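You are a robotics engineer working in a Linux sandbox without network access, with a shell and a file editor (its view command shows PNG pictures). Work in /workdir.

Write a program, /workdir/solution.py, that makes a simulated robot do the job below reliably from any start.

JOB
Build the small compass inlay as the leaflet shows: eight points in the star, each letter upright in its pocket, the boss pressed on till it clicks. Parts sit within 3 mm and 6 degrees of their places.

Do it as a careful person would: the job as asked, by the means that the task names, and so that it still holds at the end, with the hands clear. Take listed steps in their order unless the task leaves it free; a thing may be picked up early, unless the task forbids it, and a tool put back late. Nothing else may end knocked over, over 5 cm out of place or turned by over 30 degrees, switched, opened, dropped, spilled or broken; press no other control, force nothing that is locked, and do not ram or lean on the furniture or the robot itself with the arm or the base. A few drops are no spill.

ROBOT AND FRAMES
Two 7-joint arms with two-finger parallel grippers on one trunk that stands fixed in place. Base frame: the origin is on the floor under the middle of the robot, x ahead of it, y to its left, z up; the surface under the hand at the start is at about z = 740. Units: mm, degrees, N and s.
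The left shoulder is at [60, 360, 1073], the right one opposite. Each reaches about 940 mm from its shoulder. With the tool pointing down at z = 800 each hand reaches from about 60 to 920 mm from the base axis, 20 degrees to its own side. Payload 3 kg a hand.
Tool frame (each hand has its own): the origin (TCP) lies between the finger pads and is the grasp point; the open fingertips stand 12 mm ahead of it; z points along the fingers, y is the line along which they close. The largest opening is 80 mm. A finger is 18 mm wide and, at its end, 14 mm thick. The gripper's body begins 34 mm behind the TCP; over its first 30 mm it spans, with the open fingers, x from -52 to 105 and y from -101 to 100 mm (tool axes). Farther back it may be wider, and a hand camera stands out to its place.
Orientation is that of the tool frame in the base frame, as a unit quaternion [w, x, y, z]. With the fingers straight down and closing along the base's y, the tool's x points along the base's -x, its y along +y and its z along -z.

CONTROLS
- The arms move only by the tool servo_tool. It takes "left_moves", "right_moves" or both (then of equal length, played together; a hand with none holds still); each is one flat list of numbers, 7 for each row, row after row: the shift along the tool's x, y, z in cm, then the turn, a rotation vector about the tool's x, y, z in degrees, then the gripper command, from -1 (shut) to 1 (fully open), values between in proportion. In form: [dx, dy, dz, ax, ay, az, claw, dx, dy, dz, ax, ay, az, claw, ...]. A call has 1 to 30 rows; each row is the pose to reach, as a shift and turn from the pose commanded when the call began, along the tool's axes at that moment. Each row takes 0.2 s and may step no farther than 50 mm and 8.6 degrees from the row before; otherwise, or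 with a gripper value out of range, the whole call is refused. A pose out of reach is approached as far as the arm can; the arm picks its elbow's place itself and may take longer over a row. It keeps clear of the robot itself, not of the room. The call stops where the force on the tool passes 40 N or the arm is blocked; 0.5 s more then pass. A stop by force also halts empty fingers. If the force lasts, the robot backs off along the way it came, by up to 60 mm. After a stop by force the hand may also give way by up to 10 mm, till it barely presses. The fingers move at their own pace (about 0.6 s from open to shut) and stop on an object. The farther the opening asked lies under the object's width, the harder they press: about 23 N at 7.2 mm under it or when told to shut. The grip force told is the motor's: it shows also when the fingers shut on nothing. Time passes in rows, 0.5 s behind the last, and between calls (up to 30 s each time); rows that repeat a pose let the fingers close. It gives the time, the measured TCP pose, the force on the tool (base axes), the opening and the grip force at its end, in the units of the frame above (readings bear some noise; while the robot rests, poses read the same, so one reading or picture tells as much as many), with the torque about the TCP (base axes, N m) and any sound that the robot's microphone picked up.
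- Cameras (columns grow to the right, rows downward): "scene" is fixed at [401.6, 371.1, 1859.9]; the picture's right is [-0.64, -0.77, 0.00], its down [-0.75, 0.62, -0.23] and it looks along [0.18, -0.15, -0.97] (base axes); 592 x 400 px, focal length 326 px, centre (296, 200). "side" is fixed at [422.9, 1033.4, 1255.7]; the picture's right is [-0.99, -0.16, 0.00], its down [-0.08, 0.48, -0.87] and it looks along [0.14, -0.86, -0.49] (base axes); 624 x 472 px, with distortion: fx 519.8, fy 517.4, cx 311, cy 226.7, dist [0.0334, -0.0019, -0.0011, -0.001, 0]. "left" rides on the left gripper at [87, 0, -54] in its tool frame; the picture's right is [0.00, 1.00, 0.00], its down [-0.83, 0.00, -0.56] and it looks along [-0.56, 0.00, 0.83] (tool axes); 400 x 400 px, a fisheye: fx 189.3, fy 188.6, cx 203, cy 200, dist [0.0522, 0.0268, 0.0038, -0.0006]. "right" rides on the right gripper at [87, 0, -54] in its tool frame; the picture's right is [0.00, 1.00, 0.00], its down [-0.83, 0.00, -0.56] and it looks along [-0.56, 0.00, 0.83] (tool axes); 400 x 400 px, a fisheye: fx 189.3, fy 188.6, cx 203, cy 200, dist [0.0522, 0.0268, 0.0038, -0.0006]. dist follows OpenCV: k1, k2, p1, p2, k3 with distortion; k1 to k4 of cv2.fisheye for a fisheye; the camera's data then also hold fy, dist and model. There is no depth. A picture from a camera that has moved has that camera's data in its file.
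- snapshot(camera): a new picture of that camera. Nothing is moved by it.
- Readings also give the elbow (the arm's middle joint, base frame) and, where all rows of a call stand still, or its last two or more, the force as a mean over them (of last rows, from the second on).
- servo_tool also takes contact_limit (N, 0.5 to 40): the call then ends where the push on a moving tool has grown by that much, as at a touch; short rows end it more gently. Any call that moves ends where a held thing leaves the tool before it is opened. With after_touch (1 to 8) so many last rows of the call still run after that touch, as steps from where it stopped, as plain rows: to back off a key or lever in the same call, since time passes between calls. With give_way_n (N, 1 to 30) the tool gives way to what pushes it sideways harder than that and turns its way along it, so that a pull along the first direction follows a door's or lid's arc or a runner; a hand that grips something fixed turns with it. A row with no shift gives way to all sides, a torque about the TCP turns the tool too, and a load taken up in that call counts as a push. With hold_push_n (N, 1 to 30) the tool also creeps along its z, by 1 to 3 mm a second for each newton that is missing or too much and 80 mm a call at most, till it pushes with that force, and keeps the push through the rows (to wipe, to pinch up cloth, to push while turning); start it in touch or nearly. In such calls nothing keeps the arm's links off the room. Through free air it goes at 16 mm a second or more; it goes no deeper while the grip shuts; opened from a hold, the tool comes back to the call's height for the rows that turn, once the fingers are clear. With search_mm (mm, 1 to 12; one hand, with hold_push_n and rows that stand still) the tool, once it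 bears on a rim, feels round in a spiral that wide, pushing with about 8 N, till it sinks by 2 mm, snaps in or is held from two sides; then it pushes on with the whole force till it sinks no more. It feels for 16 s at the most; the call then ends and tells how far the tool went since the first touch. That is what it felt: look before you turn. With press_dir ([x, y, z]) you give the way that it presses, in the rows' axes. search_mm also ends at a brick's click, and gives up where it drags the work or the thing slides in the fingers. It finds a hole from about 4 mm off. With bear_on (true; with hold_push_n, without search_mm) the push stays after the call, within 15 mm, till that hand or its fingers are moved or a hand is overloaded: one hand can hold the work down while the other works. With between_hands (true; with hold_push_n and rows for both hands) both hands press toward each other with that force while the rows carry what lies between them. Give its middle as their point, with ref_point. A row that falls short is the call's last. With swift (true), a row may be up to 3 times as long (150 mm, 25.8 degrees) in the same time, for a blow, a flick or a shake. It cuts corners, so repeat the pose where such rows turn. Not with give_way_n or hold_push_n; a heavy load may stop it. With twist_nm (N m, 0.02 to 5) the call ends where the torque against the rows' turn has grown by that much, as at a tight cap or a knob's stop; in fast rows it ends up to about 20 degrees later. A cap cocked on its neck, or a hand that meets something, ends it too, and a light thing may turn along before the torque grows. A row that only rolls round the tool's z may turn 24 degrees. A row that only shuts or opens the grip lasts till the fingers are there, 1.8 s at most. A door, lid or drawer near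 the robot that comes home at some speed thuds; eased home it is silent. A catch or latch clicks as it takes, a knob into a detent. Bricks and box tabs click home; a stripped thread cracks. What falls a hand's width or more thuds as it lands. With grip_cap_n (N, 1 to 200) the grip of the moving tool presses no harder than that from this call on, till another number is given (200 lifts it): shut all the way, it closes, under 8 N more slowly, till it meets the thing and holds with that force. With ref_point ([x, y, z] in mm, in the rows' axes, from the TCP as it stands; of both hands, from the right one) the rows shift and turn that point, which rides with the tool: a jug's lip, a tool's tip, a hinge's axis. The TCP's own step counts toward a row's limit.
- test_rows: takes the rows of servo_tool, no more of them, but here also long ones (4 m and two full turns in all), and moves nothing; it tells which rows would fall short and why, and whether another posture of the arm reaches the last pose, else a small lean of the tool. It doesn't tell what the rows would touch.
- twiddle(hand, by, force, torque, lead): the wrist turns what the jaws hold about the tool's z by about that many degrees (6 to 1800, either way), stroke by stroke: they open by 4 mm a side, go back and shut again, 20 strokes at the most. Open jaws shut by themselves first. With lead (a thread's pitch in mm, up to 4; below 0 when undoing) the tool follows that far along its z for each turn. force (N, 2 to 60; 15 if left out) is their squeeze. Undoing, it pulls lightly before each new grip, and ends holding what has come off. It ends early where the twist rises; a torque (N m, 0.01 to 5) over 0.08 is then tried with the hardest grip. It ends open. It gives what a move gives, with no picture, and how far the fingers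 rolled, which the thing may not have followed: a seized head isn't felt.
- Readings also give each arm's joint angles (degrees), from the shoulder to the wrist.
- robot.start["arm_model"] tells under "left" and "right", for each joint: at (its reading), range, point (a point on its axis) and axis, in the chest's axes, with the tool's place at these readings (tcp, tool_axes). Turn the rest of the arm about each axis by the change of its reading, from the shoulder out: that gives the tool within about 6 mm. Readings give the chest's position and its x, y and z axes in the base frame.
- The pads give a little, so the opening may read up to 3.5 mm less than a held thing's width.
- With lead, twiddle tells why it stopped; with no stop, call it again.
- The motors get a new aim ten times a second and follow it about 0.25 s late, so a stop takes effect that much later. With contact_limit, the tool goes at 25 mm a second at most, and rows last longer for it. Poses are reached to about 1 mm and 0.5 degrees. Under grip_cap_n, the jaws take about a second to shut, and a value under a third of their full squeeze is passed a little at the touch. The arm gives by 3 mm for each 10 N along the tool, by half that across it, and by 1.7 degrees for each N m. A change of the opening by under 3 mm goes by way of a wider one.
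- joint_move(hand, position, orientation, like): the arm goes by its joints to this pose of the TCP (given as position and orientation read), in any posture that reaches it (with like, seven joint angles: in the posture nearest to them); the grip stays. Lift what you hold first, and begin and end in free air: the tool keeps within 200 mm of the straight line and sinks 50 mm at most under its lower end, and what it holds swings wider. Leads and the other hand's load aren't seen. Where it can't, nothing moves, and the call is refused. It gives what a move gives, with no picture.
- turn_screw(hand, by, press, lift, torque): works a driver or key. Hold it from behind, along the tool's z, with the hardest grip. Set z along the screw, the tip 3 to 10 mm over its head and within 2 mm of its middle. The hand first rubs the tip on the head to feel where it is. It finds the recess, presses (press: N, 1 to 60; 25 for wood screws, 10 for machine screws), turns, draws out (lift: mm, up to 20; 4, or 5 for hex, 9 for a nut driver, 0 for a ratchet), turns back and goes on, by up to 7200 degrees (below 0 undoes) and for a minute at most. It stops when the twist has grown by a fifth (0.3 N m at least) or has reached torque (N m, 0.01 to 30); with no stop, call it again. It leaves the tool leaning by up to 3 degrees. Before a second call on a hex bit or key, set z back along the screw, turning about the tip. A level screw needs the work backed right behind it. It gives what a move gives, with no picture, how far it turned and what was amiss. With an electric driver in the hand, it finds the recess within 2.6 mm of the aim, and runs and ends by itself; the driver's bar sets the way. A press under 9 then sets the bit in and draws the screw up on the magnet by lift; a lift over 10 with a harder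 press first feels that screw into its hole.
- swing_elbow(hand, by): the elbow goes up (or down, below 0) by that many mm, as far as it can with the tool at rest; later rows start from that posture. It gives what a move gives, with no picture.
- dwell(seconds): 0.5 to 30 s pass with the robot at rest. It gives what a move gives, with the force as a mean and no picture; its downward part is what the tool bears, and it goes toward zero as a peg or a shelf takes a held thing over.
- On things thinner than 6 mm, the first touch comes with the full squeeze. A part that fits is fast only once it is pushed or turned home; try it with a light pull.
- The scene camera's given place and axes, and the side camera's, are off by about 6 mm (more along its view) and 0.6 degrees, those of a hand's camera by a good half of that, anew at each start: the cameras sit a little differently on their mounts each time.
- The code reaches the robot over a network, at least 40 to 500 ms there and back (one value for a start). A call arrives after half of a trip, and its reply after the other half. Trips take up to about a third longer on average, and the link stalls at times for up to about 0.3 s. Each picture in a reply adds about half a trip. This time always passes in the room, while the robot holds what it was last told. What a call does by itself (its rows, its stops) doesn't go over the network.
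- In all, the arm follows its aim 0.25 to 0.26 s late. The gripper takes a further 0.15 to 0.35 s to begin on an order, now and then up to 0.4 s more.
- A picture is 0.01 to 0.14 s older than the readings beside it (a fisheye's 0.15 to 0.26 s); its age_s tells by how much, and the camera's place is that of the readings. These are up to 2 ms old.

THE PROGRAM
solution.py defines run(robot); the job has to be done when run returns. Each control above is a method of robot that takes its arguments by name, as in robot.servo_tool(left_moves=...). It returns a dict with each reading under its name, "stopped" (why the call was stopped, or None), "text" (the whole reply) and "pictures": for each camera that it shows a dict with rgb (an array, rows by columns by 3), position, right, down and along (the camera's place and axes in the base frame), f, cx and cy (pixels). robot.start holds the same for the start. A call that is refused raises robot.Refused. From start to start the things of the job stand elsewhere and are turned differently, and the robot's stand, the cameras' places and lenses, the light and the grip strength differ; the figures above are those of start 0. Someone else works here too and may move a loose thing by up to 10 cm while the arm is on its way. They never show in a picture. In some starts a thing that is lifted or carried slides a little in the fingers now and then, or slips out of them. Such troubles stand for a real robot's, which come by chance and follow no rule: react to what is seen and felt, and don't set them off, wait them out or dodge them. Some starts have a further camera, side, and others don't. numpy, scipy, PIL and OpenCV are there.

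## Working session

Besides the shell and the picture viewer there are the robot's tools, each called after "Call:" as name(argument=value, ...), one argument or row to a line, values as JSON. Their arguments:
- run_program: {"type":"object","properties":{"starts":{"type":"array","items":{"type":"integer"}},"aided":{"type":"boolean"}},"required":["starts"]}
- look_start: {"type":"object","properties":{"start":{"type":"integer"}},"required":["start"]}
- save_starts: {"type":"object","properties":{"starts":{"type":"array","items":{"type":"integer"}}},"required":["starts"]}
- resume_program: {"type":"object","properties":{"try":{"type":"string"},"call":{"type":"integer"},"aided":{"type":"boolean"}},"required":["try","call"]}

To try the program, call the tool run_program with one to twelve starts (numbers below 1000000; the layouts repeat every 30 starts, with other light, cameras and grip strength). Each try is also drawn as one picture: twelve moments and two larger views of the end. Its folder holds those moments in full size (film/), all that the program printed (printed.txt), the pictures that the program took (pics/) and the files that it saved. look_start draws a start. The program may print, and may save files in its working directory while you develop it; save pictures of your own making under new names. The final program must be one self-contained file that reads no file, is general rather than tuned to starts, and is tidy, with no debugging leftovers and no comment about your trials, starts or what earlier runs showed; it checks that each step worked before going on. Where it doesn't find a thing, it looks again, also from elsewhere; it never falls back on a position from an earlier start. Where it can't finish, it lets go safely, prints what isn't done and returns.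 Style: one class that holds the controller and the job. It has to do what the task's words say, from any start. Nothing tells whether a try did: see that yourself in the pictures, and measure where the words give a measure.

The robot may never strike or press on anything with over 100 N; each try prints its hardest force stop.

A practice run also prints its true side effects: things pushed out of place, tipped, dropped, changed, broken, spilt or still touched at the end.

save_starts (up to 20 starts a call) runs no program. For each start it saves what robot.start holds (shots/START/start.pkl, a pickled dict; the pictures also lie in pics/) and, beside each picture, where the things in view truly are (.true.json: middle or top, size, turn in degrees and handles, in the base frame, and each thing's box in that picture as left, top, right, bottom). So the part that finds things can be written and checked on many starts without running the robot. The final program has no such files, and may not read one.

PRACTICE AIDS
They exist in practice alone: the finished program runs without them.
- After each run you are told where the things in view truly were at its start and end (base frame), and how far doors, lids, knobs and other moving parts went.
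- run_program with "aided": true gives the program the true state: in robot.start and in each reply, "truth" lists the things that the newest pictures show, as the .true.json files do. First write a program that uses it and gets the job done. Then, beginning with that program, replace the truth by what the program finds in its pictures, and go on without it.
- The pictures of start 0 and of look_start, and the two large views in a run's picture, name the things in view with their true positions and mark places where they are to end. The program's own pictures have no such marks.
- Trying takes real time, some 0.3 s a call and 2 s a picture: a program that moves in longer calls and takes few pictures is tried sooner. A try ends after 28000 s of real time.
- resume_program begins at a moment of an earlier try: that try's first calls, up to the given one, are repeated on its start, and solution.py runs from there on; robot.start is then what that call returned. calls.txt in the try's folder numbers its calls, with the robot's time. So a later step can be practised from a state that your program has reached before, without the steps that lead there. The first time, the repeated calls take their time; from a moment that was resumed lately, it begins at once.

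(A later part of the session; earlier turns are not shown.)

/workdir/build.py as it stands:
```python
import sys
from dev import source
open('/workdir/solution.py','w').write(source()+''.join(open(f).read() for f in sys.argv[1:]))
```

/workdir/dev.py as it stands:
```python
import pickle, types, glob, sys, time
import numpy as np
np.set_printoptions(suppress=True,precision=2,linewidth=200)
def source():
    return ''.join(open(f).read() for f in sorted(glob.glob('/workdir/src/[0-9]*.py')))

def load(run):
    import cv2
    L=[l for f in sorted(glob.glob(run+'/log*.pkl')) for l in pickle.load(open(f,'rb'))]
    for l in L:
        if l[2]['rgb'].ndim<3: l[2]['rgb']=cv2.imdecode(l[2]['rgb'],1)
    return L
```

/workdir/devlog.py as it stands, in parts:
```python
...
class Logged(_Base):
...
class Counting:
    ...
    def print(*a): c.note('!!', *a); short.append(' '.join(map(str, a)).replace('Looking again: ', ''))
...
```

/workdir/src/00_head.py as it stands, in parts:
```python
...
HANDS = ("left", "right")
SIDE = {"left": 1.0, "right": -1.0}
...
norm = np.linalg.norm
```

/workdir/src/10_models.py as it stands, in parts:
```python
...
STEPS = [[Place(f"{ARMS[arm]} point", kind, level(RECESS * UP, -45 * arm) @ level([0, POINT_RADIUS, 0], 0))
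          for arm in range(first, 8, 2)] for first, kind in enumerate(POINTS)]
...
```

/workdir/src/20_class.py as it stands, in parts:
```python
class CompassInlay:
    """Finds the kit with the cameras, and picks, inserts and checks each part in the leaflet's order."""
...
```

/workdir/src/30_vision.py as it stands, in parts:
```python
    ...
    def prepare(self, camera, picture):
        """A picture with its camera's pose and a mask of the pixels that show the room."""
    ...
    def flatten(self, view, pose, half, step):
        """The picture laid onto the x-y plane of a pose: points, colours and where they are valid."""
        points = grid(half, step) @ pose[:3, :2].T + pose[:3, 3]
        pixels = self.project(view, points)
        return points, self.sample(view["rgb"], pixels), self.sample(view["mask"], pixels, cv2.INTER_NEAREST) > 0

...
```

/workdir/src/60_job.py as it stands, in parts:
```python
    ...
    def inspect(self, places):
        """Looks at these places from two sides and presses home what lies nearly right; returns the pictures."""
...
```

Call:
resume_program(
  try="033_start3006",
  call=138,
)

```text
start 3006: the program crashed; ended at 322 s after 0 calls; force stops 1, the hardest at 40 N; side effects: none; picture: runs/035_start3006/film.png
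truly, at the start (base frame, mm): routed inlay panel middle [716.0, 117.0, 762.0], turned -92.0 degrees; cream compass point middle [441.0, 317.0, 750.0], turned -8.0 degrees; cream compass point middle [906.0, -286.0, 750.0], turned -152.0 degrees; cream compass point middle [843.0, -154.0, 750.0], turned 99.0 degrees; cream compass point middle [872.0, 362.0, 750.0], turned -174.0 degrees; orange compass point middle [719.0, -99.0, 750.0], turned -73.0 degrees; orange compass point middle [666.0, 413.0, 750.0], turned -72.0 degrees; orange compass point middle [707.0, -210.0, 750.0], turned 132.0 degrees; orange compass point middle [785.0, 360.0, 750.0], turned -40.0 degrees; north letter tile middle [519.0, -220.0, 750.0], turned -167.0 degrees; east letter tile middle [684.0, 490.0, 750.0], turned 103.0 degrees; south letter tile middle [804.0, 441.0, 750.0], turned 177.0 degrees; west letter tile middle [576.0, -274.0, 750.0], turned 13.0 degrees; brass center boss middle [557.0, -104.0, 750.0], turned 43.0 degrees
truly, at the end (base frame, mm): routed inlay panel middle [716.0, 117.0, 762.0], turned -92.0 degrees; cream compass point middle [644.0, 119.0, 765.0], turned 88.0 degrees; cream compass point middle [761.0, 115.0, 765.0], turned -92.0 degrees; cream compass point middle [701.0, 60.0, 765.0], turned 178.0 degrees; cream compass point middle [953.0, 380.0, 750.0], turned 172.0 degrees; orange compass point middle [719.0, -99.0, 750.0], turned -73.0 degrees; orange compass point middle [666.0, 413.0, 750.0], turned -72.0 degrees; orange compass point middle [707.0, -210.0, 750.0], turned 132.0 degrees; orange compass point middle [785.0, 360.0, 750.0], turned -40.0 degrees; north letter tile middle [519.0, -220.0, 750.0], turned -167.0 degrees; east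 letter tile middle [684.0, 490.0, 750.0], turned 103.0 degrees; south letter tile middle [804.0, 441.0, 750.0], turned 177.0 degrees; west letter tile middle [576.0, -274.0, 750.0], turned 13.0 degrees; brass center boss middle [557.0, -104.0, 750.0], turned 43.0 degrees; sample box left lid wing middle [527.0, -642.0, 741.0], turned to 0.0 degrees (shut 90.0, open 0.0); sample box lid flap middle [653.0, -544.0, 741.0], turned to 0.0 degrees (shut 90.0, open 0.0)
truly, parts that move: sample box lid flap turns from 90 (shut) to 0 (open) degrees: 0 at the start, 0 to 0 on the way, 0 at the end; sample box left lid wing turns from 90 (shut) to 0 (open) degrees: 0 at the start, 0 to 0 on the way, 0 at the end; sample box right lid wing turns from 90 (shut) to 0 (open) degrees: 0 at the start, 0 to 0 on the way, 0 at the end
Traceback (most recent call last):
  File "solution.py", line 1565, in run
    r = Counting(robot); c = r.c = Logged(r); short = []
                                   ~~~~~~^^^
  File "solution.py", line 347, in __init__
    picture, pose = robot.start["pictures"][hand], self.pose(hand)
                    ~~~~~~~~~~~~~~~~~~~~~~~^^^^^^
KeyError: 'left'
```

```bash
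cd /workdir; cat > ex13.py <<'E'

_run = run
def run(robot):
    start = dict(robot.start)
    start['pictures'] = {h: robot.snapshot(camera=h)['pictures'][h] for h in HANDS}
    start.setdefault('chest position', [0, 0, 1073])
    start.setdefault('arm_model', {h: {'point': [[60, 360 * SIDE[h], 0]]} for h in HANDS})
    class R:
        def __getattr__(self, n): return start if n == 'start' else getattr(robot, n)
    _run(R())
_ready = Logged.get_ready
def _gr(self):
    _ready(self); self.inspect(STEPS[0])
Logged.get_ready = _gr
_open = Logged.open_step
Logged.open_step = lambda self: None if len(self.seated) >= 4 else _open(self)
E
python build.py devlog.py ex13.py
```

```text
(no output)
```

Call:
resume_program(
  try="033_start3006",
  call=138,
)

```text
start 3006: the program ran to its end; ended at 624 s after 117 calls; force stops 0; side effects: none; picture: runs/036_start3006/film.png
truly, at the start (base frame, mm): routed inlay panel middle [716.0, 117.0, 762.0], turned -92.0 degrees; cream compass point middle [441.0, 317.0, 750.0], turned -8.0 degrees; cream compass point middle [906.0, -286.0, 750.0], turned -152.0 degrees; cream compass point middle [843.0, -154.0, 750.0], turned 99.0 degrees; cream compass point middle [872.0, 362.0, 750.0], turned -174.0 degrees; orange compass point middle [719.0, -99.0, 750.0], turned -73.0 degrees; orange compass point middle [666.0, 413.0, 750.0], turned -72.0 degrees; orange compass point middle [707.0, -210.0, 750.0], turned 132.0 degrees; orange compass point middle [785.0, 360.0, 750.0], turned -40.0 degrees; north letter tile middle [519.0, -220.0, 750.0], turned -167.0 degrees; east letter tile middle [684.0, 490.0, 750.0], turned 103.0 degrees; south letter tile middle [804.0, 441.0, 750.0], turned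 177.0 degrees; west letter tile middle [576.0, -274.0, 750.0], turned 13.0 degrees; brass center boss middle [557.0, -104.0, 750.0], turned 43.0 degrees
truly, at the end (base frame, mm): routed inlay panel middle [716.0, 117.0, 762.0], turned -92.0 degrees; cream compass point middle [644.0, 119.0, 765.0], turned 88.0 degrees; cream compass point middle [761.0, 115.0, 765.0], turned -92.0 degrees; cream compass point middle [701.0, 60.0, 765.0], turned 178.0 degrees; cream compass point middle [704.0, 176.0, 765.0], turned -2.0 degrees; orange compass point middle [719.0, -99.0, 750.0], turned -73.0 degrees; orange compass point middle [666.0, 413.0, 750.0], turned -72.0 degrees; orange compass point middle [707.0, -210.0, 750.0], turned 132.0 degrees; orange compass point middle [782.0, 361.0, 750.0], turned -40.0 degrees; north letter tile middle [519.0, -220.0, 750.0], turned -167.0 degrees; east letter tile middle [684.0, 490.0, 750.0], turned 103.0 degrees; south letter tile middle [804.0, 441.0, 750.0], turned 177.0 degrees; west letter tile middle [576.0, -274.0, 750.0], turned 13.0 degrees; brass center boss middle [557.0, -104.0, 750.0], turned 43.0 degrees; sample box left lid wing middle [527.0, -642.0, 741.0], turned to 0.0 degrees (shut 90.0, open 0.0); sample box lid flap middle [653.0, -544.0, 741.0], turned to 0.0 degrees (shut 90.0, open 0.0)
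truly, parts that move: sample box left lid wing turns from 90 (shut) to 0 (open) degrees: 0 at the start, 0 to 0 on the way, 0 at the end; sample box lid flap turns from 90 (shut) to 0 (open) degrees: 0 at the start, 0 to 0 on the way, 0 at the end
Not in place: north-east point, south-east point, south-west point, north-west point, letter N, letter E, letter S, letter W, boss.
```

```bash
cd /workdir; cut -c1-165 runs/036_start3006/notes.txt | tail -32
```

```text
[57 475s p21]     mv {'contact_limit': 4.0} miss [-0.3  0.3 -0. ] F [0.0, -0.7, 0.0] w 0.1  
[59 478s p21]     mv {'contact_limit': 3.0} miss [0.2 0.2 3.9] F [0.4, -0.4, -0.1] w 0.1 the force on the tool changed by as much as was asked; the c 
[60 480s p21]     mv {'hold_push_n': 4} miss [ 0.5  0.  -0.1] F [-0.1, 0.9, 3.4] w 0.1  
[61 486s p21]     mv {'hold_push_n': 4} miss [ -0.1  -0.9 -16.9] F [1.8, 0.3, 4.4] w 0.1  
[67 500s p23]    panel True [-0.3  1.2] -0.1 s0.85
[67 500s p23] CASE 0 ([21, 22], [11, 12]) []
[67 500s p23] stock c(902,384 0.09) lacking []
[67 500s p23]  DRAG [902.3 383.7 760. ] [-70.7 -70.7   0. ] 4
[69 510s p23]     mv {'contact_limit': 4.0} miss [ 0.1  0.2 -0.6] F [0.4, -0.2, 0.4] w 0.0  
[71 513s p23]     mv {'contact_limit': 3.0} miss [ 0.1 -0.1  3.8] F [0.2, 0.5, 0.6] w 0.0 the force on the tool changed by as much as was asked; the c 
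[72 514s p23]     mv {'hold_push_n': 4} miss [ 0.4  1.1 -0.1] F [-0.3, 0.1, 4.2] w 0.0  
[73 521s p23]     mv {'hold_push_n': 4} miss [-0.3  0.3  0.1] F [-0.5, 0.4, 3.9] w 0.0  
[82 541s p27]    meas north point [ 0.1  0.8 -0.8] [ 0.  -0.  -0.1] 0.07 
[82 541s p27]    meas east point [-0.   0.2 -0.6] [ 0.  -0.   0.3] 0.04 
[82 541s p27]    meas south point [-0.4  1.5 -0.9] [-0.  -0.   0.1] 0.05 
[86 552s p29] CASE 1 ([23, 24, 27, 28], [11, 12]) []
[86 552s p29]    lump cream 1028 [831.1 318.5 750.9] t0 s0.96 d0.08
[86 552s p29] stock c(831,314 0.08) lacking []
[86 552s p29] PICK cream [830.9 313.7 760. ] ('left', 247.5, 0) 10.5
[90 577s p30]     mv {'contact_limit': 4.0} miss [-0.9 -0.2 -0.3] F [0.6, -0.7, -1.0] w 51.6  
[94 583s p30]     mv {'contact_limit': 4.0} miss [ 0.4  0.  -0.4] F [0.5, -0.4, -0.7] w 51.6  
[97 586s p31]    got [ 0.1  0.6 -0.3] [-0.   0.3  0.2] s0.82 37.9
[97 586s p31]  INSERT west point
[100 594s p32]    held [-0.3 -0.   0. ] [ 0.  -0.   0.1] s0.79
[101 598s p32]     mv {'contact_limit': 4.0} miss [-0.4  0.2 -0. ] F [-0.6, 0.2, -0.1] w 37.9  
[103 601s p32]     mv {'contact_limit': 3.0} miss [-0.   0.3 -0.5] F [0.1, -0.3, -0.5] w 37.9  
[104 603s p32]     mv {'contact_limit': 2.0} miss [-0.3 -2.7 -0.5] F [-1.3, -0.4, -0.5] w 37.9 the force on the tool changed by as much as was asked; the c 
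[111 616s p35]    meas north point [-0.3  0.7 -0.3] [ 0.  -0.  -0.2] 0.07 
[111 616s p35]    meas east point [-0.1 -0.4 -0.2] [ 0.  -0.   0.3] 0.04 
[111 616s p35]    meas south point [ 0.   1.3 -0.5] [-0.  -0.   0.1] 0.05 
[111 616s p35]    meas west point [-0.4  1.5 -0.1] [ 0.  -0.   0.2] 0.09 
[115 624s p35] !! Not in place: north-east point, south-east point, south-west point, north-west point, letter N, letter E, letter S, letter W, boss.
```

```bash
cd /workdir; python build.py; diff solution_v032.py solution.py; awk 'length>120' solution.py | wc -l; python -m pyflakes solution.py 2>&1 | head; md5sum solution.py
```

```text
107c107
< LONGEST_SPAN, WIDEST_ROLL = 716.0, 152.0
---
> LONGEST_SPAN, WIDEST_ROLL, FARTHEST_TOUCH = 716.0, 152.0, 884.0
1327a1328,1335
>     def purchase(self, kind, face):
>         """The spot to press on to draw a part: the middle of its upper face or, if that is too far, its near side."""
>         def cost(spot):
>             return apart(spot, face) + 10 * max(min(self.distance(hand, spot) for hand in HANDS) - FARTHEST_TOUCH, 0)
> 
>         points = grid(50, 1)
>         return min((face @ level([x, y, 0], 0) for x, y in points[outside(OUTLINE[kind], points) < -7]), key=cost)
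> 
1341c1349,1350
<         self.drag(face, max(lift(np.vstack([circle(50, 16), circle(100, 16)]), 0), key=merit), 4)
---
>         ways = lift(np.vstack([circle(50, 16), circle(100, 16)]), 0)
>         self.drag(self.purchase(part.kind, face), max(ways, key=merit), 4)
0
python3.13: No module named pyflakes
29573ed0df117dfcbcbfa96df9c3d21e  solution.py
```

Call:
run_program(
  starts=[3015,3017,3018,3020,3023,3025,3026,3027,3028,3029],
)

```text
start 3015: the program ran to its end; ended at 996 s after 442 calls; force stops 1, the hardest at 40 N; side effects: none; picture: runs/037_start3015/film.png
truly, at the start (base frame, mm): routed inlay panel middle [681.0, 144.0, 762.0], turned -94.0 degrees; cream compass point middle [668.0, 597.0, 750.0], turned -25.0 degrees; cream compass point middle [516.0, -230.0, 750.0], turned 82.0 degrees; cream compass point middle [725.0, -173.0, 750.0], turned -18.0 degrees; cream compass point middle [713.0, 407.0, 750.0], turned 175.0 degrees; orange compass point middle [586.0, -331.0, 750.0], turned -81.0 degrees; orange compass point middle [412.0, 544.0, 750.0], turned 77.0 degrees; orange compass point middle [461.0, -113.0, 750.0], turned 151.0 degrees; orange compass point middle [827.0, 460.0, 750.0], turned -22.0 degrees; north letter tile middle [756.0, -365.0, 750.0], turned 148.0 degrees; east letter tile middle [492.0, 379.0, 750.0], turned 71.0 degrees; south letter tile middle [630.0, 497.0, 750.0], turned -84.0 degrees; west letter tile middle [698.0, -71.0, 750.0], turned 55.0 degrees; brass center boss middle [896.0, -198.0, 750.0], turned 67.0 degrees; leaflet middle [995.0, 139.0, 873.0], turned -89.0 degrees
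truly, at the end (base frame, mm): routed inlay panel middle [680.0, 144.0, 762.0], turned -94.0 degrees; cream compass point middle [723.0, 141.0, 765.0], turned -94.0 degrees; cream compass point middle [661.0, 88.0, 765.0], turned 176.0 degrees; cream compass point middle [610.0, 149.0, 765.0], turned 86.0 degrees; cream compass point middle [671.0, 202.0, 765.0], turned -4.0 degrees; orange compass point middle [703.0, 101.0, 765.0], turned -139.0 degrees; orange compass point middle [629.0, 188.0, 765.0], turned 40.0 degrees; orange compass point middle [623.0, 107.0, 765.0], turned 131.0 degrees; orange compass point middle [711.0, 183.0, 765.0], turned -49.0 degrees; north letter tile middle [796.0, 136.0, 765.0], turned 86.0 degrees; east letter tile middle [657.0, 15.0, 765.0], turned -94.0 degrees; south letter tile middle [536.0, 154.0, 765.0], turned -94.0 degrees; west letter tile middle [676.0, 275.0, 765.0], turned -94.0 degrees; brass center boss middle [666.0, 145.0, 785.0], turned 64.0 degrees; sample box left lid wing middle [478.0, -642.0, 741.0], turned to 0.0 degrees (shut 90.0, open 0.0); sample box lid flap middle [603.0, -544.0, 741.0], turned to 0.0 degrees (shut 90.0, open 0.0)
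truly, parts that move: sample box left lid wing turns from 90 (shut) to 0 (open) degrees: 0 at the start, 0 to 0 on the way, 0 at the end; sample box lid flap turns from 90 (shut) to 0 (open) degrees: 0 at the start, 0 to 0 on the way, 0 at the end; sample box lid turns from 90 (shut) to 0 (open) degrees: 0 at the start, 0 to 0 on the way, 0 at the end; sample box right lid wing turns from 90 (shut) to 0 (open) degrees: 0 at the start, 0 to 0 on the way, 0 at the end
The compass is built.

start 3017: the program ran to its end; ended at 826 s after 360 calls; force stops 0; side effects: none; picture: runs/037_start3017/film.png
truly, at the start (base frame, mm): routed inlay panel middle [683.0, 60.0, 762.0], turned -92.0 degrees; cream compass point middle [506.0, 441.0, 750.0], turned 79.0 degrees; cream compass point middle [748.0, -230.0, 750.0], turned -9.0 degrees; cream compass point middle [852.0, -327.0, 750.0], turned -94.0 degrees; cream compass point middle [806.0, 467.0, 750.0], turned 103.0 degrees; orange compass point middle [631.0, -246.0, 750.0], turned -91.0 degrees; orange compass point middle [747.0, 310.0, 750.0], turned 139.0 degrees; orange compass point middle [715.0, -400.0, 750.0], turned -41.0 degrees; orange compass point middle [600.0, 298.0, 750.0], turned -85.0 degrees; north letter tile middle [480.0, -177.0, 750.0], turned -128.0 degrees; east letter tile middle [660.0, 405.0, 750.0], turned -13.0 degrees; south letter tile middle [671.0, 566.0, 750.0], turned 139.0 degrees; west letter tile middle [605.0, -167.0, 750.0], turned 44.0 degrees; brass center boss middle [890.0, -195.0, 750.0], turned 48.0 degrees; leaflet middle [991.0, 157.0, 873.0], turned -93.0 degrees
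truly, at the end (base frame, mm): routed inlay panel middle [682.0, 60.0, 762.0], turned -93.0 degrees; cream compass point middle [669.0, 117.0, 765.0], turned -3.0 degrees; cream compass point middle [612.0, 63.0, 765.0], turned 87.0 degrees; cream compass point middle [665.0, 4.0, 765.0], turned 178.0 degrees; cream compass point middle [725.0, 58.0, 765.0], turned -92.0 degrees; orange compass point middle [625.0, 21.0, 765.0], turned 132.0 degrees; orange compass point middle [710.0, 100.0, 765.0], turned -48.0 degrees; orange compass point middle [706.0, 18.0, 765.0], turned -137.0 degrees; orange compass point middle [628.0, 103.0, 765.0], turned 42.0 degrees; north letter tile middle [798.0, 55.0, 765.0], turned -93.0 degrees; east letter tile middle [662.0, -69.0, 765.0], turned -92.0 degrees; south letter tile middle [538.0, 66.0, 765.0], turned -93.0 degrees; west letter tile middle [674.0, 190.0, 765.0], turned -93.0 degrees; brass center boss middle [668.0, 61.0, 785.0], turned 53.0 degrees; sample box left lid wing middle [478.0, -692.0, 741.0], turned to 0.0 degrees (shut 90.0, open 0.0); sample box lid flap middle [603.0, -594.0, 741.0], turned to 0.0 degrees (shut 90.0, open 0.0)
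truly, parts that move: sample box left lid wing turns from 90 (shut) to 0 (open) degrees: 0 at the start, 0 to 0 on the way, 0 at the end; sample box lid flap turns from 90 (shut) to 0 (open) degrees: 0 at the start, 0 to 0 on the way, 0 at the end; sample box right lid wing turns from 90 (shut) to 0 (open) degrees: 0 at the start, 0 to 0 on the way, 0 at the end
Looking again: the cream part is not where it was seen.
The compass is built.

start 3018: the program ran to its end; ended at 903 s after 441 calls; force stops 0; side effects: none; picture: runs/037_start3018/film.png
truly, at the start (base frame, mm): routed inlay panel middle [703.0, 54.0, 762.0], turned -90.0 degrees; cream compass point middle [775.0, 330.0, 750.0], turned -57.0 degrees; cream compass point middle [867.0, -219.0, 750.0], turned 135.0 degrees; cream compass point middle [453.0, -237.0, 750.0], turned -176.0 degrees; cream compass point middle [570.0, 355.0, 750.0], turned 177.0 degrees; orange compass point middle [454.0, -122.0, 750.0], turned -49.0 degrees; orange compass point middle [663.0, 419.0, 750.0], turned 173.0 degrees; orange compass point middle [572.0, -233.0, 750.0], turned 105.0 degrees; orange compass point middle [645.0, 262.0, 750.0], turned -83.0 degrees; north letter tile middle [749.0, -166.0, 750.0], turned -28.0 degrees; east letter tile middle [517.0, 269.0, 750.0], turned 125.0 degrees; south letter tile middle [430.0, 335.0, 750.0], turned 41.0 degrees; west letter tile middle [786.0, -326.0, 750.0], turned 108.0 degrees; brass center boss middle [893.0, -386.0, 750.0], turned 111.0 degrees
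truly, at the end (base frame, mm): routed inlay panel middle [703.0, 54.0, 762.0], turned -90.0 degrees; cream compass point middle [689.0, 110.0, 765.0], turned -1.0 degrees; cream compass point middle [746.0, 54.0, 765.0], turned -91.0 degrees; cream compass point middle [688.0, -2.0, 765.0], turned 180.0 degrees; cream compass point middle [632.0, 55.0, 765.0], turned 90.0 degrees; orange compass point middle [648.0, 13.0, 765.0], turned 135.0 degrees; orange compass point middle [729.0, 94.0, 765.0], turned -45.0 degrees; orange compass point middle [729.0, 14.0, 765.0], turned -135.0 degrees; orange compass point middle [648.0, 96.0, 765.0], turned 45.0 degrees; north letter tile middle [819.0, 53.0, 765.0], turned -91.0 degrees; east letter tile middle [688.0, -76.0, 765.0], turned -91.0 degrees; south letter tile middle [559.0, 55.0, 765.0], turned -90.0 degrees; west letter tile middle [690.0, 184.0, 765.0], turned -91.0 degrees; brass center boss middle [689.0, 54.0, 785.0], turned 114.0 degrees; black clamp knob middle [603.0, 585.0, 751.0], turned 90.0 degrees; sample box lid flap middle [603.0, -644.0, 741.0], turned to 0.0 degrees (shut 90.0, open 0.0)
truly, parts that move: sample box lid flap turns from 90 (shut) to 0 (open) degrees: 0 at the start, 0 to 0 on the way, 0 at the end; sample box left lid wing turns from 90 (shut) to 0 (open) degrees: 0 at the start, 0 to 0 on the way, 0 at the end
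The compass is built.

start 3020: the program ran to its end; ended at 899 s after 414 calls; force stops 0; side effects: none; picture: runs/037_start3020/film.png
truly, at the start (base frame, mm): routed inlay panel middle [683.0, -19.0, 762.0], turned -94.0 degrees; cream compass point middle [664.0, 254.0, 750.0], turned -100.0 degrees; cream compass point middle [787.0, -321.0, 750.0], turned 120.0 degrees; cream compass point middle [584.0, -489.0, 750.0], turned 102.0 degrees; cream compass point middle [826.0, 285.0, 750.0], turned -45.0 degrees; orange compass point middle [462.0, -346.0, 750.0], turned -162.0 degrees; orange compass point middle [738.0, 374.0, 750.0], turned 89.0 degrees; orange compass point middle [628.0, -312.0, 750.0], turned -46.0 degrees; orange compass point middle [553.0, 363.0, 750.0], turned 68.0 degrees; north letter tile middle [776.0, -230.0, 750.0], turned -34.0 degrees; east letter tile middle [457.0, 76.0, 750.0], turned 39.0 degrees; south letter tile middle [616.0, 441.0, 750.0], turned -125.0 degrees; west letter tile middle [710.0, -448.0, 750.0], turned 94.0 degrees; brass center boss middle [716.0, -512.0, 750.0], turned 3.0 degrees; sample box lid flap middle [603.0, -694.0, 741.0], turned to 0.0 degrees (shut 90.0, open 0.0); leaflet middle [1003.0, 3.0, 873.0], turned -90.0 degrees
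truly, at the end (base frame, mm): routed inlay panel middle [683.0, -19.0, 762.0], turned -94.0 degrees; cream compass point middle [612.0, -14.0, 765.0], turned 87.0 degrees; cream compass point middle [666.0, -75.0, 765.0], turned 176.0 degrees; cream compass point middle [727.0, -22.0, 765.0], turned -94.0 degrees; cream compass point middle [674.0, 38.0, 765.0], turned -4.0 degrees; orange compass point middle [627.0, -55.0, 765.0], turned 131.0 degrees; orange compass point middle [713.0, 20.0, 765.0], turned -49.0 degrees; orange compass point middle [708.0, -62.0, 765.0], turned -139.0 degrees; orange compass point middle [633.0, 24.0, 765.0], turned 41.0 degrees; north letter tile middle [799.0, -27.0, 765.0], turned 86.0 degrees; east letter tile middle [661.0, -148.0, 765.0], turned -94.0 degrees; south letter tile middle [539.0, -10.0, 765.0], turned 86.0 degrees; west letter tile middle [678.0, 112.0, 765.0], turned -94.0 degrees; brass center boss middle [669.0, -18.0, 785.0], turned -94.0 degrees; black clamp knob middle [603.0, 535.0, 751.0], turned 90.0 degrees; black clamp knob middle [603.0, 615.0, 751.0], turned 90.0 degrees
truly, parts that move: sample box lid flap turns from 90 (shut) to 0 (open) degrees: 0 at the start, 0 to 0 on the way, 0 at the end; sample box left lid wing turns from 90 (shut) to 0 (open) degrees: 0 at the start, 0 to 0 on the way, 0 at the end; sample box lid turns from 90 (shut) to 0 (open) degrees: 0 at the start, 0 to 0 on the way, 0 at the end; sample box right lid wing turns from 90 (shut) to 0 (open) degrees: 0 at the start, 0 to 0 on the way, 0 at the end
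The compass is built.

start 3023: the program ran to its end; ended at 1164 s after 488 calls; force stops 0; side effects: none; picture: runs/037_start3023/film.png
truly, at the start (base frame, mm): routed inlay panel middle [697.0, 35.0, 762.0], turned -90.0 degrees; cream compass point middle [430.0, 125.0, 750.0], turned -55.0 degrees; cream compass point middle [815.0, -277.0, 750.0], turned -99.0 degrees; cream compass point middle [427.0, -88.0, 750.0], turned -46.0 degrees; cream compass point middle [820.0, 255.0, 750.0], turned -115.0 degrees; orange compass point middle [791.0, -374.0, 750.0], turned 93.0 degrees; orange compass point middle [585.0, 290.0, 750.0], turned 75.0 degrees; orange compass point middle [511.0, -267.0, 750.0], turned 106.0 degrees; orange compass point middle [523.0, 400.0, 750.0], turned 162.0 degrees; north letter tile middle [609.0, -233.0, 750.0], turned -154.0 degrees; east letter tile middle [724.0, 330.0, 750.0], turned 173.0 degrees; south letter tile middle [736.0, 424.0, 750.0], turned -105.0 degrees; west letter tile middle [792.0, -204.0, 750.0], turned -151.0 degrees; brass center boss middle [409.0, -374.0, 750.0], turned 157.0 degrees; leaflet middle [990.0, 35.0, 873.0], turned -90.0 degrees
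truly, at the end (base frame, mm): routed inlay panel middle [696.0, 35.0, 762.0], turned -90.0 degrees; cream compass point middle [625.0, 35.0, 765.0], turned 90.0 degrees; cream compass point middle [681.0, -22.0, 765.0], turned -180.0 degrees; cream compass point middle [682.0, 92.0, 765.0], turned 0.0 degrees; cream compass point middle [739.0, 34.0, 765.0], turned -90.0 degrees; orange compass point middle [640.0, -6.0, 765.0], turned 135.0 degrees; orange compass point middle [723.0, -6.0, 765.0], turned -135.0 degrees; orange compass point middle [723.0, 75.0, 765.0], turned -45.0 degrees; orange compass point middle [641.0, 76.0, 765.0], turned 44.0 degrees; north letter tile middle [811.0, 34.0, 765.0], turned -90.0 degrees; east letter tile middle [681.0, -95.0, 765.0], turned -90.0 degrees; south letter tile middle [551.0, 36.0, 765.0], turned 90.0 degrees; west letter tile middle [682.0, 164.0, 765.0], turned -90.0 degrees; brass center boss middle [682.0, 35.0, 785.0], turned 66.0 degrees; black clamp knob middle [603.0, 585.0, 751.0], turned 90.0 degrees; sample box lid flap middle [603.0, -644.0, 741.0], turned to 0.0 degrees (shut 90.0, open 0.0)
truly, parts that move: sample box lid flap turns from 90 (shut) to 0 (open) degrees: 0 at the start, 0 to 0 on the way, 0 at the end; sample box left lid wing turns from 90 (shut) to 0 (open) degrees: 0 at the start, 0 to 0 on the way, 0 at the end
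Looking again: the orange part left the fingers.
Looking again: the orange part is not where it was seen.
Looking again: the orange part left the fingers.
The compass is built.

start 3025: the program ran to its end; ended at 1183 s after 467 calls; force stops 1, the hardest at 40 N; side effects: none; picture: runs/037_start3025/film.png
truly, at the start (base frame, mm): routed inlay panel middle [630.0, 43.0, 762.0], turned -90.0 degrees; cream compass point middle [577.0, 250.0, 750.0], turned -83.0 degrees; cream compass point middle [793.0, -301.0, 750.0], turned -174.0 degrees; cream compass point middle [669.0, -177.0, 750.0], turned -70.0 degrees; cream compass point middle [734.0, 439.0, 750.0], turned -125.0 degrees; orange compass point middle [585.0, -465.0, 750.0], turned -154.0 degrees; orange compass point middle [847.0, 310.0, 750.0], turned -72.0 degrees; orange compass point middle [803.0, -175.0, 750.0], turned 70.0 degrees; orange compass point middle [491.0, 442.0, 750.0], turned 91.0 degrees; north letter tile middle [788.0, -435.0, 750.0], turned 94.0 degrees; east letter tile middle [671.0, 526.0, 750.0], turned 66.0 degrees; south letter tile middle [610.0, 369.0, 750.0], turned 51.0 degrees; west letter tile middle [420.0, -271.0, 750.0], turned 49.0 degrees; brass center boss middle [685.0, -405.0, 750.0], turned -129.0 degrees
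truly, at the end (base frame, mm): routed inlay panel middle [630.0, 43.0, 762.0], turned -90.0 degrees; cream compass point middle [616.0, 100.0, 765.0], turned 0.0 degrees; cream compass point middle [616.0, -13.0, 765.0], turned 180.0 degrees; cream compass point middle [560.0, 42.0, 765.0], turned 90.0 degrees; cream compass point middle [675.0, 43.0, 765.0], turned -90.0 degrees; orange compass point middle [575.0, 2.0, 765.0], turned 135.0 degrees; orange compass point middle [657.0, 84.0, 765.0], turned -45.0 degrees; orange compass point middle [656.0, 3.0, 765.0], turned -135.0 degrees; orange compass point middle [576.0, 84.0, 765.0], turned 45.0 degrees; north letter tile middle [746.0, 43.0, 765.0], turned -90.0 degrees; east letter tile middle [616.0, -87.0, 765.0], turned -90.0 degrees; south letter tile middle [486.0, 43.0, 765.0], turned -90.0 degrees; west letter tile middle [615.0, 173.0, 765.0], turned -90.0 degrees; brass center boss middle [616.0, 43.0, 785.0], turned 140.0 degrees; black clamp knob middle [603.0, 585.0, 751.0], turned 90.0 degrees; sample box lid flap middle [603.0, -644.0, 741.0], turned to 0.0 degrees (shut 90.0, open 0.0)
truly, parts that move: sample box lid flap turns from 90 (shut) to 0 (open) degrees: 0 at the start, 0 to 0 on the way, 0 at the end; sample box left lid wing turns from 90 (shut) to 0 (open) degrees: 0 at the start, 0 to 0 on the way, 0 at the end; sample box lid turns from 90 (shut) to 0 (open) degrees: 0 at the start, 0 to 0 on the way, 0 at the end; sample box right lid wing turns from 90 (shut) to 0 (open) degrees: 0 at the start, 0 to 0 on the way, 0 at the end
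Looking again: the orange part left the fingers.
Looking again: the orange part left the fingers.
Looking again: the N part left the fingers.
The compass is built.

start 3026: the program ran to its end; ended at 1172 s after 540 calls; force stops 0; side effects: none; picture: runs/037_start3026/film.png
truly, at the start (base frame, mm): routed inlay panel middle [639.0, 94.0, 762.0], turned -92.0 degrees; cream compass point middle [905.0, 557.0, 750.0], turned -108.0 degrees; cream compass point middle [896.0, -261.0, 750.0], turned 43.0 degrees; cream compass point middle [513.0, -186.0, 750.0], turned 49.0 degrees; cream compass point middle [875.0, 442.0, 750.0], turned -23.0 degrees; orange compass point middle [710.0, -147.0, 750.0], turned -96.0 degrees; orange compass point middle [719.0, 316.0, 750.0], turned 69.0 degrees; orange compass point middle [691.0, -428.0, 750.0], turned -6.0 degrees; orange compass point middle [897.0, 240.0, 750.0], turned 4.0 degrees; north letter tile middle [643.0, -224.0, 750.0], turned -105.0 degrees; east letter tile middle [594.0, 304.0, 750.0], turned 95.0 degrees; south letter tile middle [673.0, 421.0, 750.0], turned -84.0 degrees; west letter tile middle [648.0, -329.0, 750.0], turned 100.0 degrees; brass center boss middle [788.0, -305.0, 750.0], turned -111.0 degrees; sample box lid flap middle [653.0, -594.0, 741.0], turned to 0.0 degrees (shut 90.0, open 0.0)
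truly, at the end (base frame, mm): routed inlay panel middle [638.0, 92.0, 762.0], turned -92.0 degrees; cream compass point middle [682.0, 90.0, 765.0], turned -92.0 degrees; cream compass point middle [568.0, 94.0, 765.0], turned 88.0 degrees; cream compass point middle [622.0, 35.0, 765.0], turned 178.0 degrees; cream compass point middle [626.0, 148.0, 765.0], turned -2.0 degrees; orange compass point middle [664.0, 51.0, 765.0], turned -137.0 degrees; orange compass point middle [667.0, 132.0, 765.0], turned -47.0 degrees; orange compass point middle [585.0, 134.0, 765.0], turned 43.0 degrees; orange compass point middle [582.0, 53.0, 765.0], turned 133.0 degrees; north letter tile middle [754.0, 88.0, 765.0], turned -92.0 degrees; east letter tile middle [619.0, -37.0, 765.0], turned -92.0 degrees; south letter tile middle [494.0, 97.0, 765.0], turned 88.0 degrees; west letter tile middle [628.0, 223.0, 765.0], turned -92.0 degrees; brass center boss middle [624.0, 92.0, 785.0], turned 122.0 degrees; sample box left lid wing middle [527.0, -692.0, 741.0], turned to 0.0 degrees (shut 90.0, open 0.0); sample box lid flap middle [653.0, -594.0, 741.0], turned to 0.0 degrees (shut 90.0, open 0.0)
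truly, parts that move: sample box lid flap turns from 90 (shut) to 0 (open) degrees: 0 at the start, 0 to 0 on the way, 0 at the end; sample box left lid wing turns from 90 (shut) to 0 (open) degrees: 0 at the start, 0 to 0 on the way, 0 at the end; sample box lid turns from 90 (shut) to 0 (open) degrees: 0 at the start, 0 to 0 on the way, 0 at the end; sample box right lid wing turns from 90 (shut) to 0 (open) degrees: 0 at the start, 0 to 0 on the way, 0 at the end
Looking again: the cream part left the fingers.
Looking again: the fingers missed the cream part.
Looking again: the boss part left the fingers.
The compass is built.

start 3027: the program ran to its end; ended at 953 s after 402 calls; force stops 0; side effects: none; picture: runs/037_start3027/film.png
truly, at the start (base frame, mm): routed inlay panel middle [697.0, 35.0, 762.0], turned -90.0 degrees; cream compass point middle [812.0, 239.0, 750.0], turned 86.0 degrees; cream compass point middle [619.0, -186.0, 750.0], turned 84.0 degrees; cream compass point middle [408.0, -142.0, 750.0], turned -12.0 degrees; cream compass point middle [782.0, 441.0, 750.0], turned 65.0 degrees; orange compass point middle [699.0, -453.0, 750.0], turned -163.0 degrees; orange compass point middle [645.0, 324.0, 750.0], turned 69.0 degrees; orange compass point middle [774.0, -250.0, 750.0], turned -19.0 degrees; orange compass point middle [411.0, 216.0, 750.0], turned 71.0 degrees; north letter tile middle [549.0, -391.0, 750.0], turned 121.0 degrees; east letter tile middle [611.0, 441.0, 750.0], turned -85.0 degrees; south letter tile middle [623.0, 238.0, 750.0], turned 157.0 degrees; west letter tile middle [702.0, -303.0, 750.0], turned -143.0 degrees; brass center boss middle [772.0, -346.0, 750.0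], turned 123.0 degrees
truly, at the end (base frame, mm): routed inlay panel middle [696.0, 35.0, 762.0], turned -90.0 degrees; cream compass point middle [682.0, 91.0, 765.0], turned -1.0 degrees; cream compass point middle [683.0, -22.0, 765.0], turned -180.0 degrees; cream compass point middle [626.0, 34.0, 765.0], turned 90.0 degrees; cream compass point middle [740.0, 36.0, 765.0], turned -90.0 degrees; orange compass point middle [641.0, -6.0, 765.0], turned 135.0 degrees; orange compass point middle [640.0, 76.0, 765.0], turned 45.0 degrees; orange compass point middle [723.0, -6.0, 765.0], turned -135.0 degrees; orange compass point middle [722.0, 75.0, 765.0], turned -45.0 degrees; north letter tile middle [812.0, 35.0, 765.0], turned -90.0 degrees; east letter tile middle [682.0, -95.0, 765.0], turned -90.0 degrees; south letter tile middle [552.0, 34.0, 765.0], turned -90.0 degrees; west letter tile middle [682.0, 165.0, 765.0], turned -90.0 degrees; brass center boss middle [682.0, 35.0, 785.0], turned 33.0 degrees; black clamp knob middle [603.0, 585.0, 751.0], turned 90.0 degrees; sample box lid flap middle [603.0, -644.0, 741.0], turned to 0.0 degrees (shut 90.0, open 0.0)
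truly, parts that move: sample box lid flap turns from 90 (shut) to 0 (open) degrees: 0 at the start, 0 to 0 on the way, 0 at the end; sample box left lid wing turns from 90 (shut) to 0 (open) degrees: 0 at the start, 0 to 0 on the way, 0 at the end; sample box right lid wing turns from 90 (shut) to 0 (open) degrees: 0 at the start, 0 to 0 on the way, 0 at the end; sample box lid turns from 90 (shut) to 0 (open) degrees: 0 at the start, 0 to 0 on the way, 0 at the end
The compass is built.

start 3028: the program ran to its end; ended at 852 s after 412 calls; force stops 0; side effects: none; picture: runs/037_start3028/film.png
truly, at the start (base frame, mm): routed inlay panel middle [695.0, 116.0, 762.0], turned -88.0 degrees; cream compass point middle [623.0, 366.0, 750.0], turned -50.0 degrees; cream compass point middle [828.0, -145.0, 750.0], turned 30.0 degrees; cream compass point middle [601.0, -144.0, 750.0], turned 140.0 degrees; cream compass point middle [655.0, 486.0, 750.0], turned 129.0 degrees; orange compass point middle [646.0, -253.0, 750.0], turned -129.0 degrees; orange compass point middle [809.0, 619.0, 750.0], turned -71.0 degrees; orange compass point middle [523.0, -296.0, 750.0], turned 83.0 degrees; orange compass point middle [779.0, 404.0, 750.0], turned -64.0 degrees; north letter tile middle [368.0, -23.0, 750.0], turned 149.0 degrees; east letter tile middle [447.0, 376.0, 750.0], turned -104.0 degrees; south letter tile middle [540.0, 458.0, 750.0], turned -88.0 degrees; west letter tile middle [691.0, -357.0, 750.0], turned 149.0 degrees; brass center boss middle [911.0, -273.0, 750.0], turned -151.0 degrees
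truly, at the end (base frame, mm): routed inlay panel middle [695.0, 116.0, 762.0], turned -88.0 degrees; cream compass point middle [679.0, 173.0, 765.0], turned 2.0 degrees; cream compass point middle [738.0, 118.0, 765.0], turned -88.0 degrees; cream compass point middle [684.0, 60.0, 765.0], turned -178.0 degrees; cream compass point middle [625.0, 113.0, 765.0], turned 92.0 degrees; orange compass point middle [641.0, 73.0, 765.0], turned 137.0 degrees; orange compass point middle [723.0, 77.0, 765.0], turned -133.0 degrees; orange compass point middle [639.0, 154.0, 765.0], turned 47.0 degrees; orange compass point middle [721.0, 158.0, 765.0], turned -43.0 degrees; north letter tile middle [811.0, 121.0, 765.0], turned -88.0 degrees; east letter tile middle [686.0, -14.0, 765.0], turned -88.0 degrees; south letter tile middle [552.0, 111.0, 765.0], turned 92.0 degrees; west letter tile middle [677.0, 245.0, 765.0], turned -88.0 degrees; brass center boss middle [681.0, 116.0, 785.0], turned -151.0 degrees; sample box left lid wing middle [477.0, -642.0, 741.0], turned to 0.0 degrees (shut 90.0, open 0.0); sample box lid flap middle [603.0, -544.0, 741.0], turned to 0.0 degrees (shut 90.0, open 0.0)
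truly, parts that move: sample box left lid wing turns from 90 (shut) to 0 (open) degrees: 0 at the start, 0 to 0 on the way, 0 at the end; sample box lid flap turns from 90 (shut) to 0 (open) degrees: 0 at the start, 0 to 0 on the way, 0 at the end; sample box lid turns from 90 (shut) to 0 (open) degrees: 0 at the start, 0 to 0 on the way, 0 at the end; sample box right lid wing turns from 90 (shut) to 0 (open) degrees: 0 at the start, 0 to 0 on the way, 0 at the end
Looking again: the E part is not where it was seen.
The compass is built.

start 3029: the program ran to its end; ended at 920 s after 388 calls; force stops 1, the hardest at 40 N; side effects: none; picture: runs/037_start3029/film.png
truly, at the start (base frame, mm): routed inlay panel middle [671.0, 7.0, 762.0], turned -94.0 degrees; cream compass point middle [619.0, 295.0, 750.0], turned 40.0 degrees; cream compass point middle [698.0, -278.0, 750.0], turned 118.0 degrees; cream compass point middle [633.0, -423.0, 750.0], turned -42.0 degrees; cream compass point middle [812.0, 349.0, 750.0], turned -46.0 degrees; orange compass point middle [508.0, -216.0, 750.0], turned 75.0 degrees; orange compass point middle [651.0, 425.0, 750.0], turned -46.0 degrees; orange compass point middle [550.0, -312.0, 750.0], turned -1.0 degrees; orange compass point middle [766.0, 262.0, 750.0], turned -84.0 degrees; north letter tile middle [793.0, -218.0, 750.0], turned 40.0 degrees; east letter tile middle [700.0, 514.0, 750.0], turned 159.0 degrees; south letter tile middle [521.0, 420.0, 750.0], turned 154.0 degrees; west letter tile middle [608.0, -219.0, 750.0], turned 91.0 degrees; brass center boss middle [874.0, -252.0, 750.0], turned 168.0 degrees
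truly, at the end (base frame, mm): routed inlay panel middle [670.0, 7.0, 762.0], turned -94.0 degrees; cream compass point middle [660.0, 65.0, 765.0], turned -5.0 degrees; cream compass point middle [652.0, -48.0, 765.0], turned 177.0 degrees; cream compass point middle [600.0, 11.0, 765.0], turned 86.0 degrees; cream compass point middle [713.0, 4.0, 765.0], turned -94.0 degrees; orange compass point middle [612.0, -30.0, 765.0], turned 131.0 degrees; orange compass point middle [618.0, 51.0, 765.0], turned 40.0 degrees; orange compass point middle [695.0, -35.0, 765.0], turned -139.0 degrees; orange compass point middle [700.0, 47.0, 765.0], turned -49.0 degrees; north letter tile middle [785.0, 0.0, 765.0], turned 87.0 degrees; east letter tile middle [648.0, -121.0, 765.0], turned -94.0 degrees; south letter tile middle [526.0, 17.0, 765.0], turned -93.0 degrees; west letter tile middle [664.0, 138.0, 765.0], turned -94.0 degrees; brass center boss middle [656.0, 8.0, 785.0], turned 75.0 degrees; black clamp knob middle [603.0, 585.0, 751.0], turned 90.0 degrees; sample box lid flap middle [603.0, -644.0, 741.0], turned to 0.0 degrees (shut 90.0, open 0.0)
truly, parts that move: sample box lid flap turns from 90 (shut) to 0 (open) degrees: 0 at the start, 0 to 0 on the way, 0 at the end; sample box left lid wing turns from 90 (shut) to 0 (open) degrees: 0 at the start, 0 to 0 on the way, 0 at the end; sample box lid turns from 90 (shut) to 0 (open) degrees: 0 at the start, 0 to 0 on the way, 0 at the end
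Looking again: the cream part is not where it was seen.
The compass is built.
```

```bash
cd /workdir; cat > t48.py <<'E'
import numpy as np
# panel; 4 cream; 4 orange; N E S W; boss  (x, y, turn), from the run's report
D={3015:"680 144 -94;723 141 -94;661 88 176;610 149 86;671 202 -4;703 101 -139;629 188 40;623 107 131;711 183 -49;796 136 86;657 15 -94;536 154 -94;676 275 -94;666 145 0",
3017:"682 60 -93;669 117 -3;612 63 87;665 4 178;725 58 -92;625 21 132;710 100 -48;706 18 -137;628 103 42;798 55 -93;662 -69 -92;538 66 -93;674 190 -93;668 61 0",
3018:"703 54 -90;689 110 -1;746 54 -91;688 -2 180;632 55 90;648 13 135;729 94 -45;729 14 -135;648 96 45;819 53 -91;688 -76 -91;559 55 -90;690 184 -91;689 54 0",
3020:"683 -19 -94;612 -14 87;666 -75 176;727 -22 -94;674 38 -4;627 -55 131;713 20 -49;708 -62 -139;633 24 41;799 -27 86;661 -148 -94;539 -10 86;678 112 -94;669 -18 0",
3023:"696 35 -90;625 35 90;681 -22 -180;682 92 0;739 34 -90;640 -6 135;723 -6 -135;723 75 -45;641 76 44;811 34 -90;681 -95 -90;551 36 90;682 164 -90;682 35 0",
3025:"630 43 -90;616 100 0;616 -13 180;560 42 90;675 43 -90;575 2 135;657 84 -45;656 3 -135;576 84 45;746 43 -90;616 -87 -90;486 43 -90;615 173 -90;616 43 0",
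3026:"638 92 -92;682 90 -92;568 94 88;622 35 178;626 148 -2;664 51 -137;667 132 -47;585 134 43;582 53 133;754 88 -92;619 -37 -92;494 97 88;628 223 -92;624 92 0",
3027:"696 35 -90;682 91 -1;683 -22 -180;626 34 90;740 36 -90;641 -6 135;640 76 45;723 -6 -135;722 75 -45;812 35 -90;682 -95 -90;552 34 -90;682 165 -90;682 35 0",
3028:"695 116 -88;679 173 2;738 118 -88;684 60 -178;625 113 92;641 73 137;723 77 -133;639 154 47;721 158 -43;811 121 -88;686 -14 -88;552 111 92;677 245 -88;681 116 0",
3029:"670 7 -94;660 65 -5;652 -48 177;600 11 86;713 4 -94;612 -30 131;618 51 40;695 -35 -139;700 47 -49;785 0 87;648 -121 -94;526 17 -93;664 138 -94;656 8 0"}
h=lambda a:np.array([np.cos(np.radians(a)),np.sin(np.radians(a))]); w=lambda a,p=360:(a+p/2)%p-p/2
for s,t in D.items():
    A=np.array([r.split() for r in t.split(';')],float); a=A[0,2]; c=A[0,:2]-14*h(a+90); e=[];arms=[]
    for i,r in enumerate(A[1:9]):
        k=round(w(r[2]-a)/45); assert k%2==i//4; arms.append(k%8)
        e.append((np.linalg.norm(r[:2]-c-57.75*h(a+90+45*k)),abs(w(r[2]-a-45*k))))
    for q,r in enumerate(A[9:13]): e.append((np.linalg.norm(r[:2]-c-130*h(a+90-90*q)),abs(w(r[2]-a,360 if q%2 else 180))))
    e.append((np.linalg.norm(A[13,:2]-c),0)); print(s,len(set(arms)),np.max(e,0).round(1))
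E
python t48.py
cat > t49.py <<'E'
import pickle,glob,types,numpy as np,cv2
from dev import source,load
exec(source())
st=pickle.load(open(sorted(glob.glob('shots/*/start.pkl'))[0],'rb'))
c=CompassInlay(types.SimpleNamespace(start=st)); rows=[]
L=load('runs/034_start3006')
for tag,cam,p,r,t,s,n in L:
    if tag.endswith('insert') and s['held'] and s['held'].kind in 'NS' and len(rows)<4:
        c.reading=r; c.mount=s['mount']; v=c.prepare(cam,p); pose=v['tool']@s['held'].pose
        im=c.flatten(v,pose,20,0.2)[1]; rows.append(np.vstack([im,im[::-1,::-1]]))
cv2.imwrite('v/m.png',np.clip(np.hstack(rows)[...,::-1]*120,0,255))
E
python t49.py
```

```text
3015 8 [1.6 1. ]
3017 8 [2.5 1. ]
3018 8 [2. 1.]
3020 8 [2.4 1. ]
3023 8 [1.4 1. ]
3025 8 [2. 0.]
3026 8 [2.2 0. ]
3027 8 [2. 1.]
3028 8 [2.4 0. ]
3029 8 [1.9 1. ][ WARN:0@1.166] global loadsave.cpp:1063 imwrite_ Unsupported depth image for selected encoder is fallbacked to CV_8U.
```

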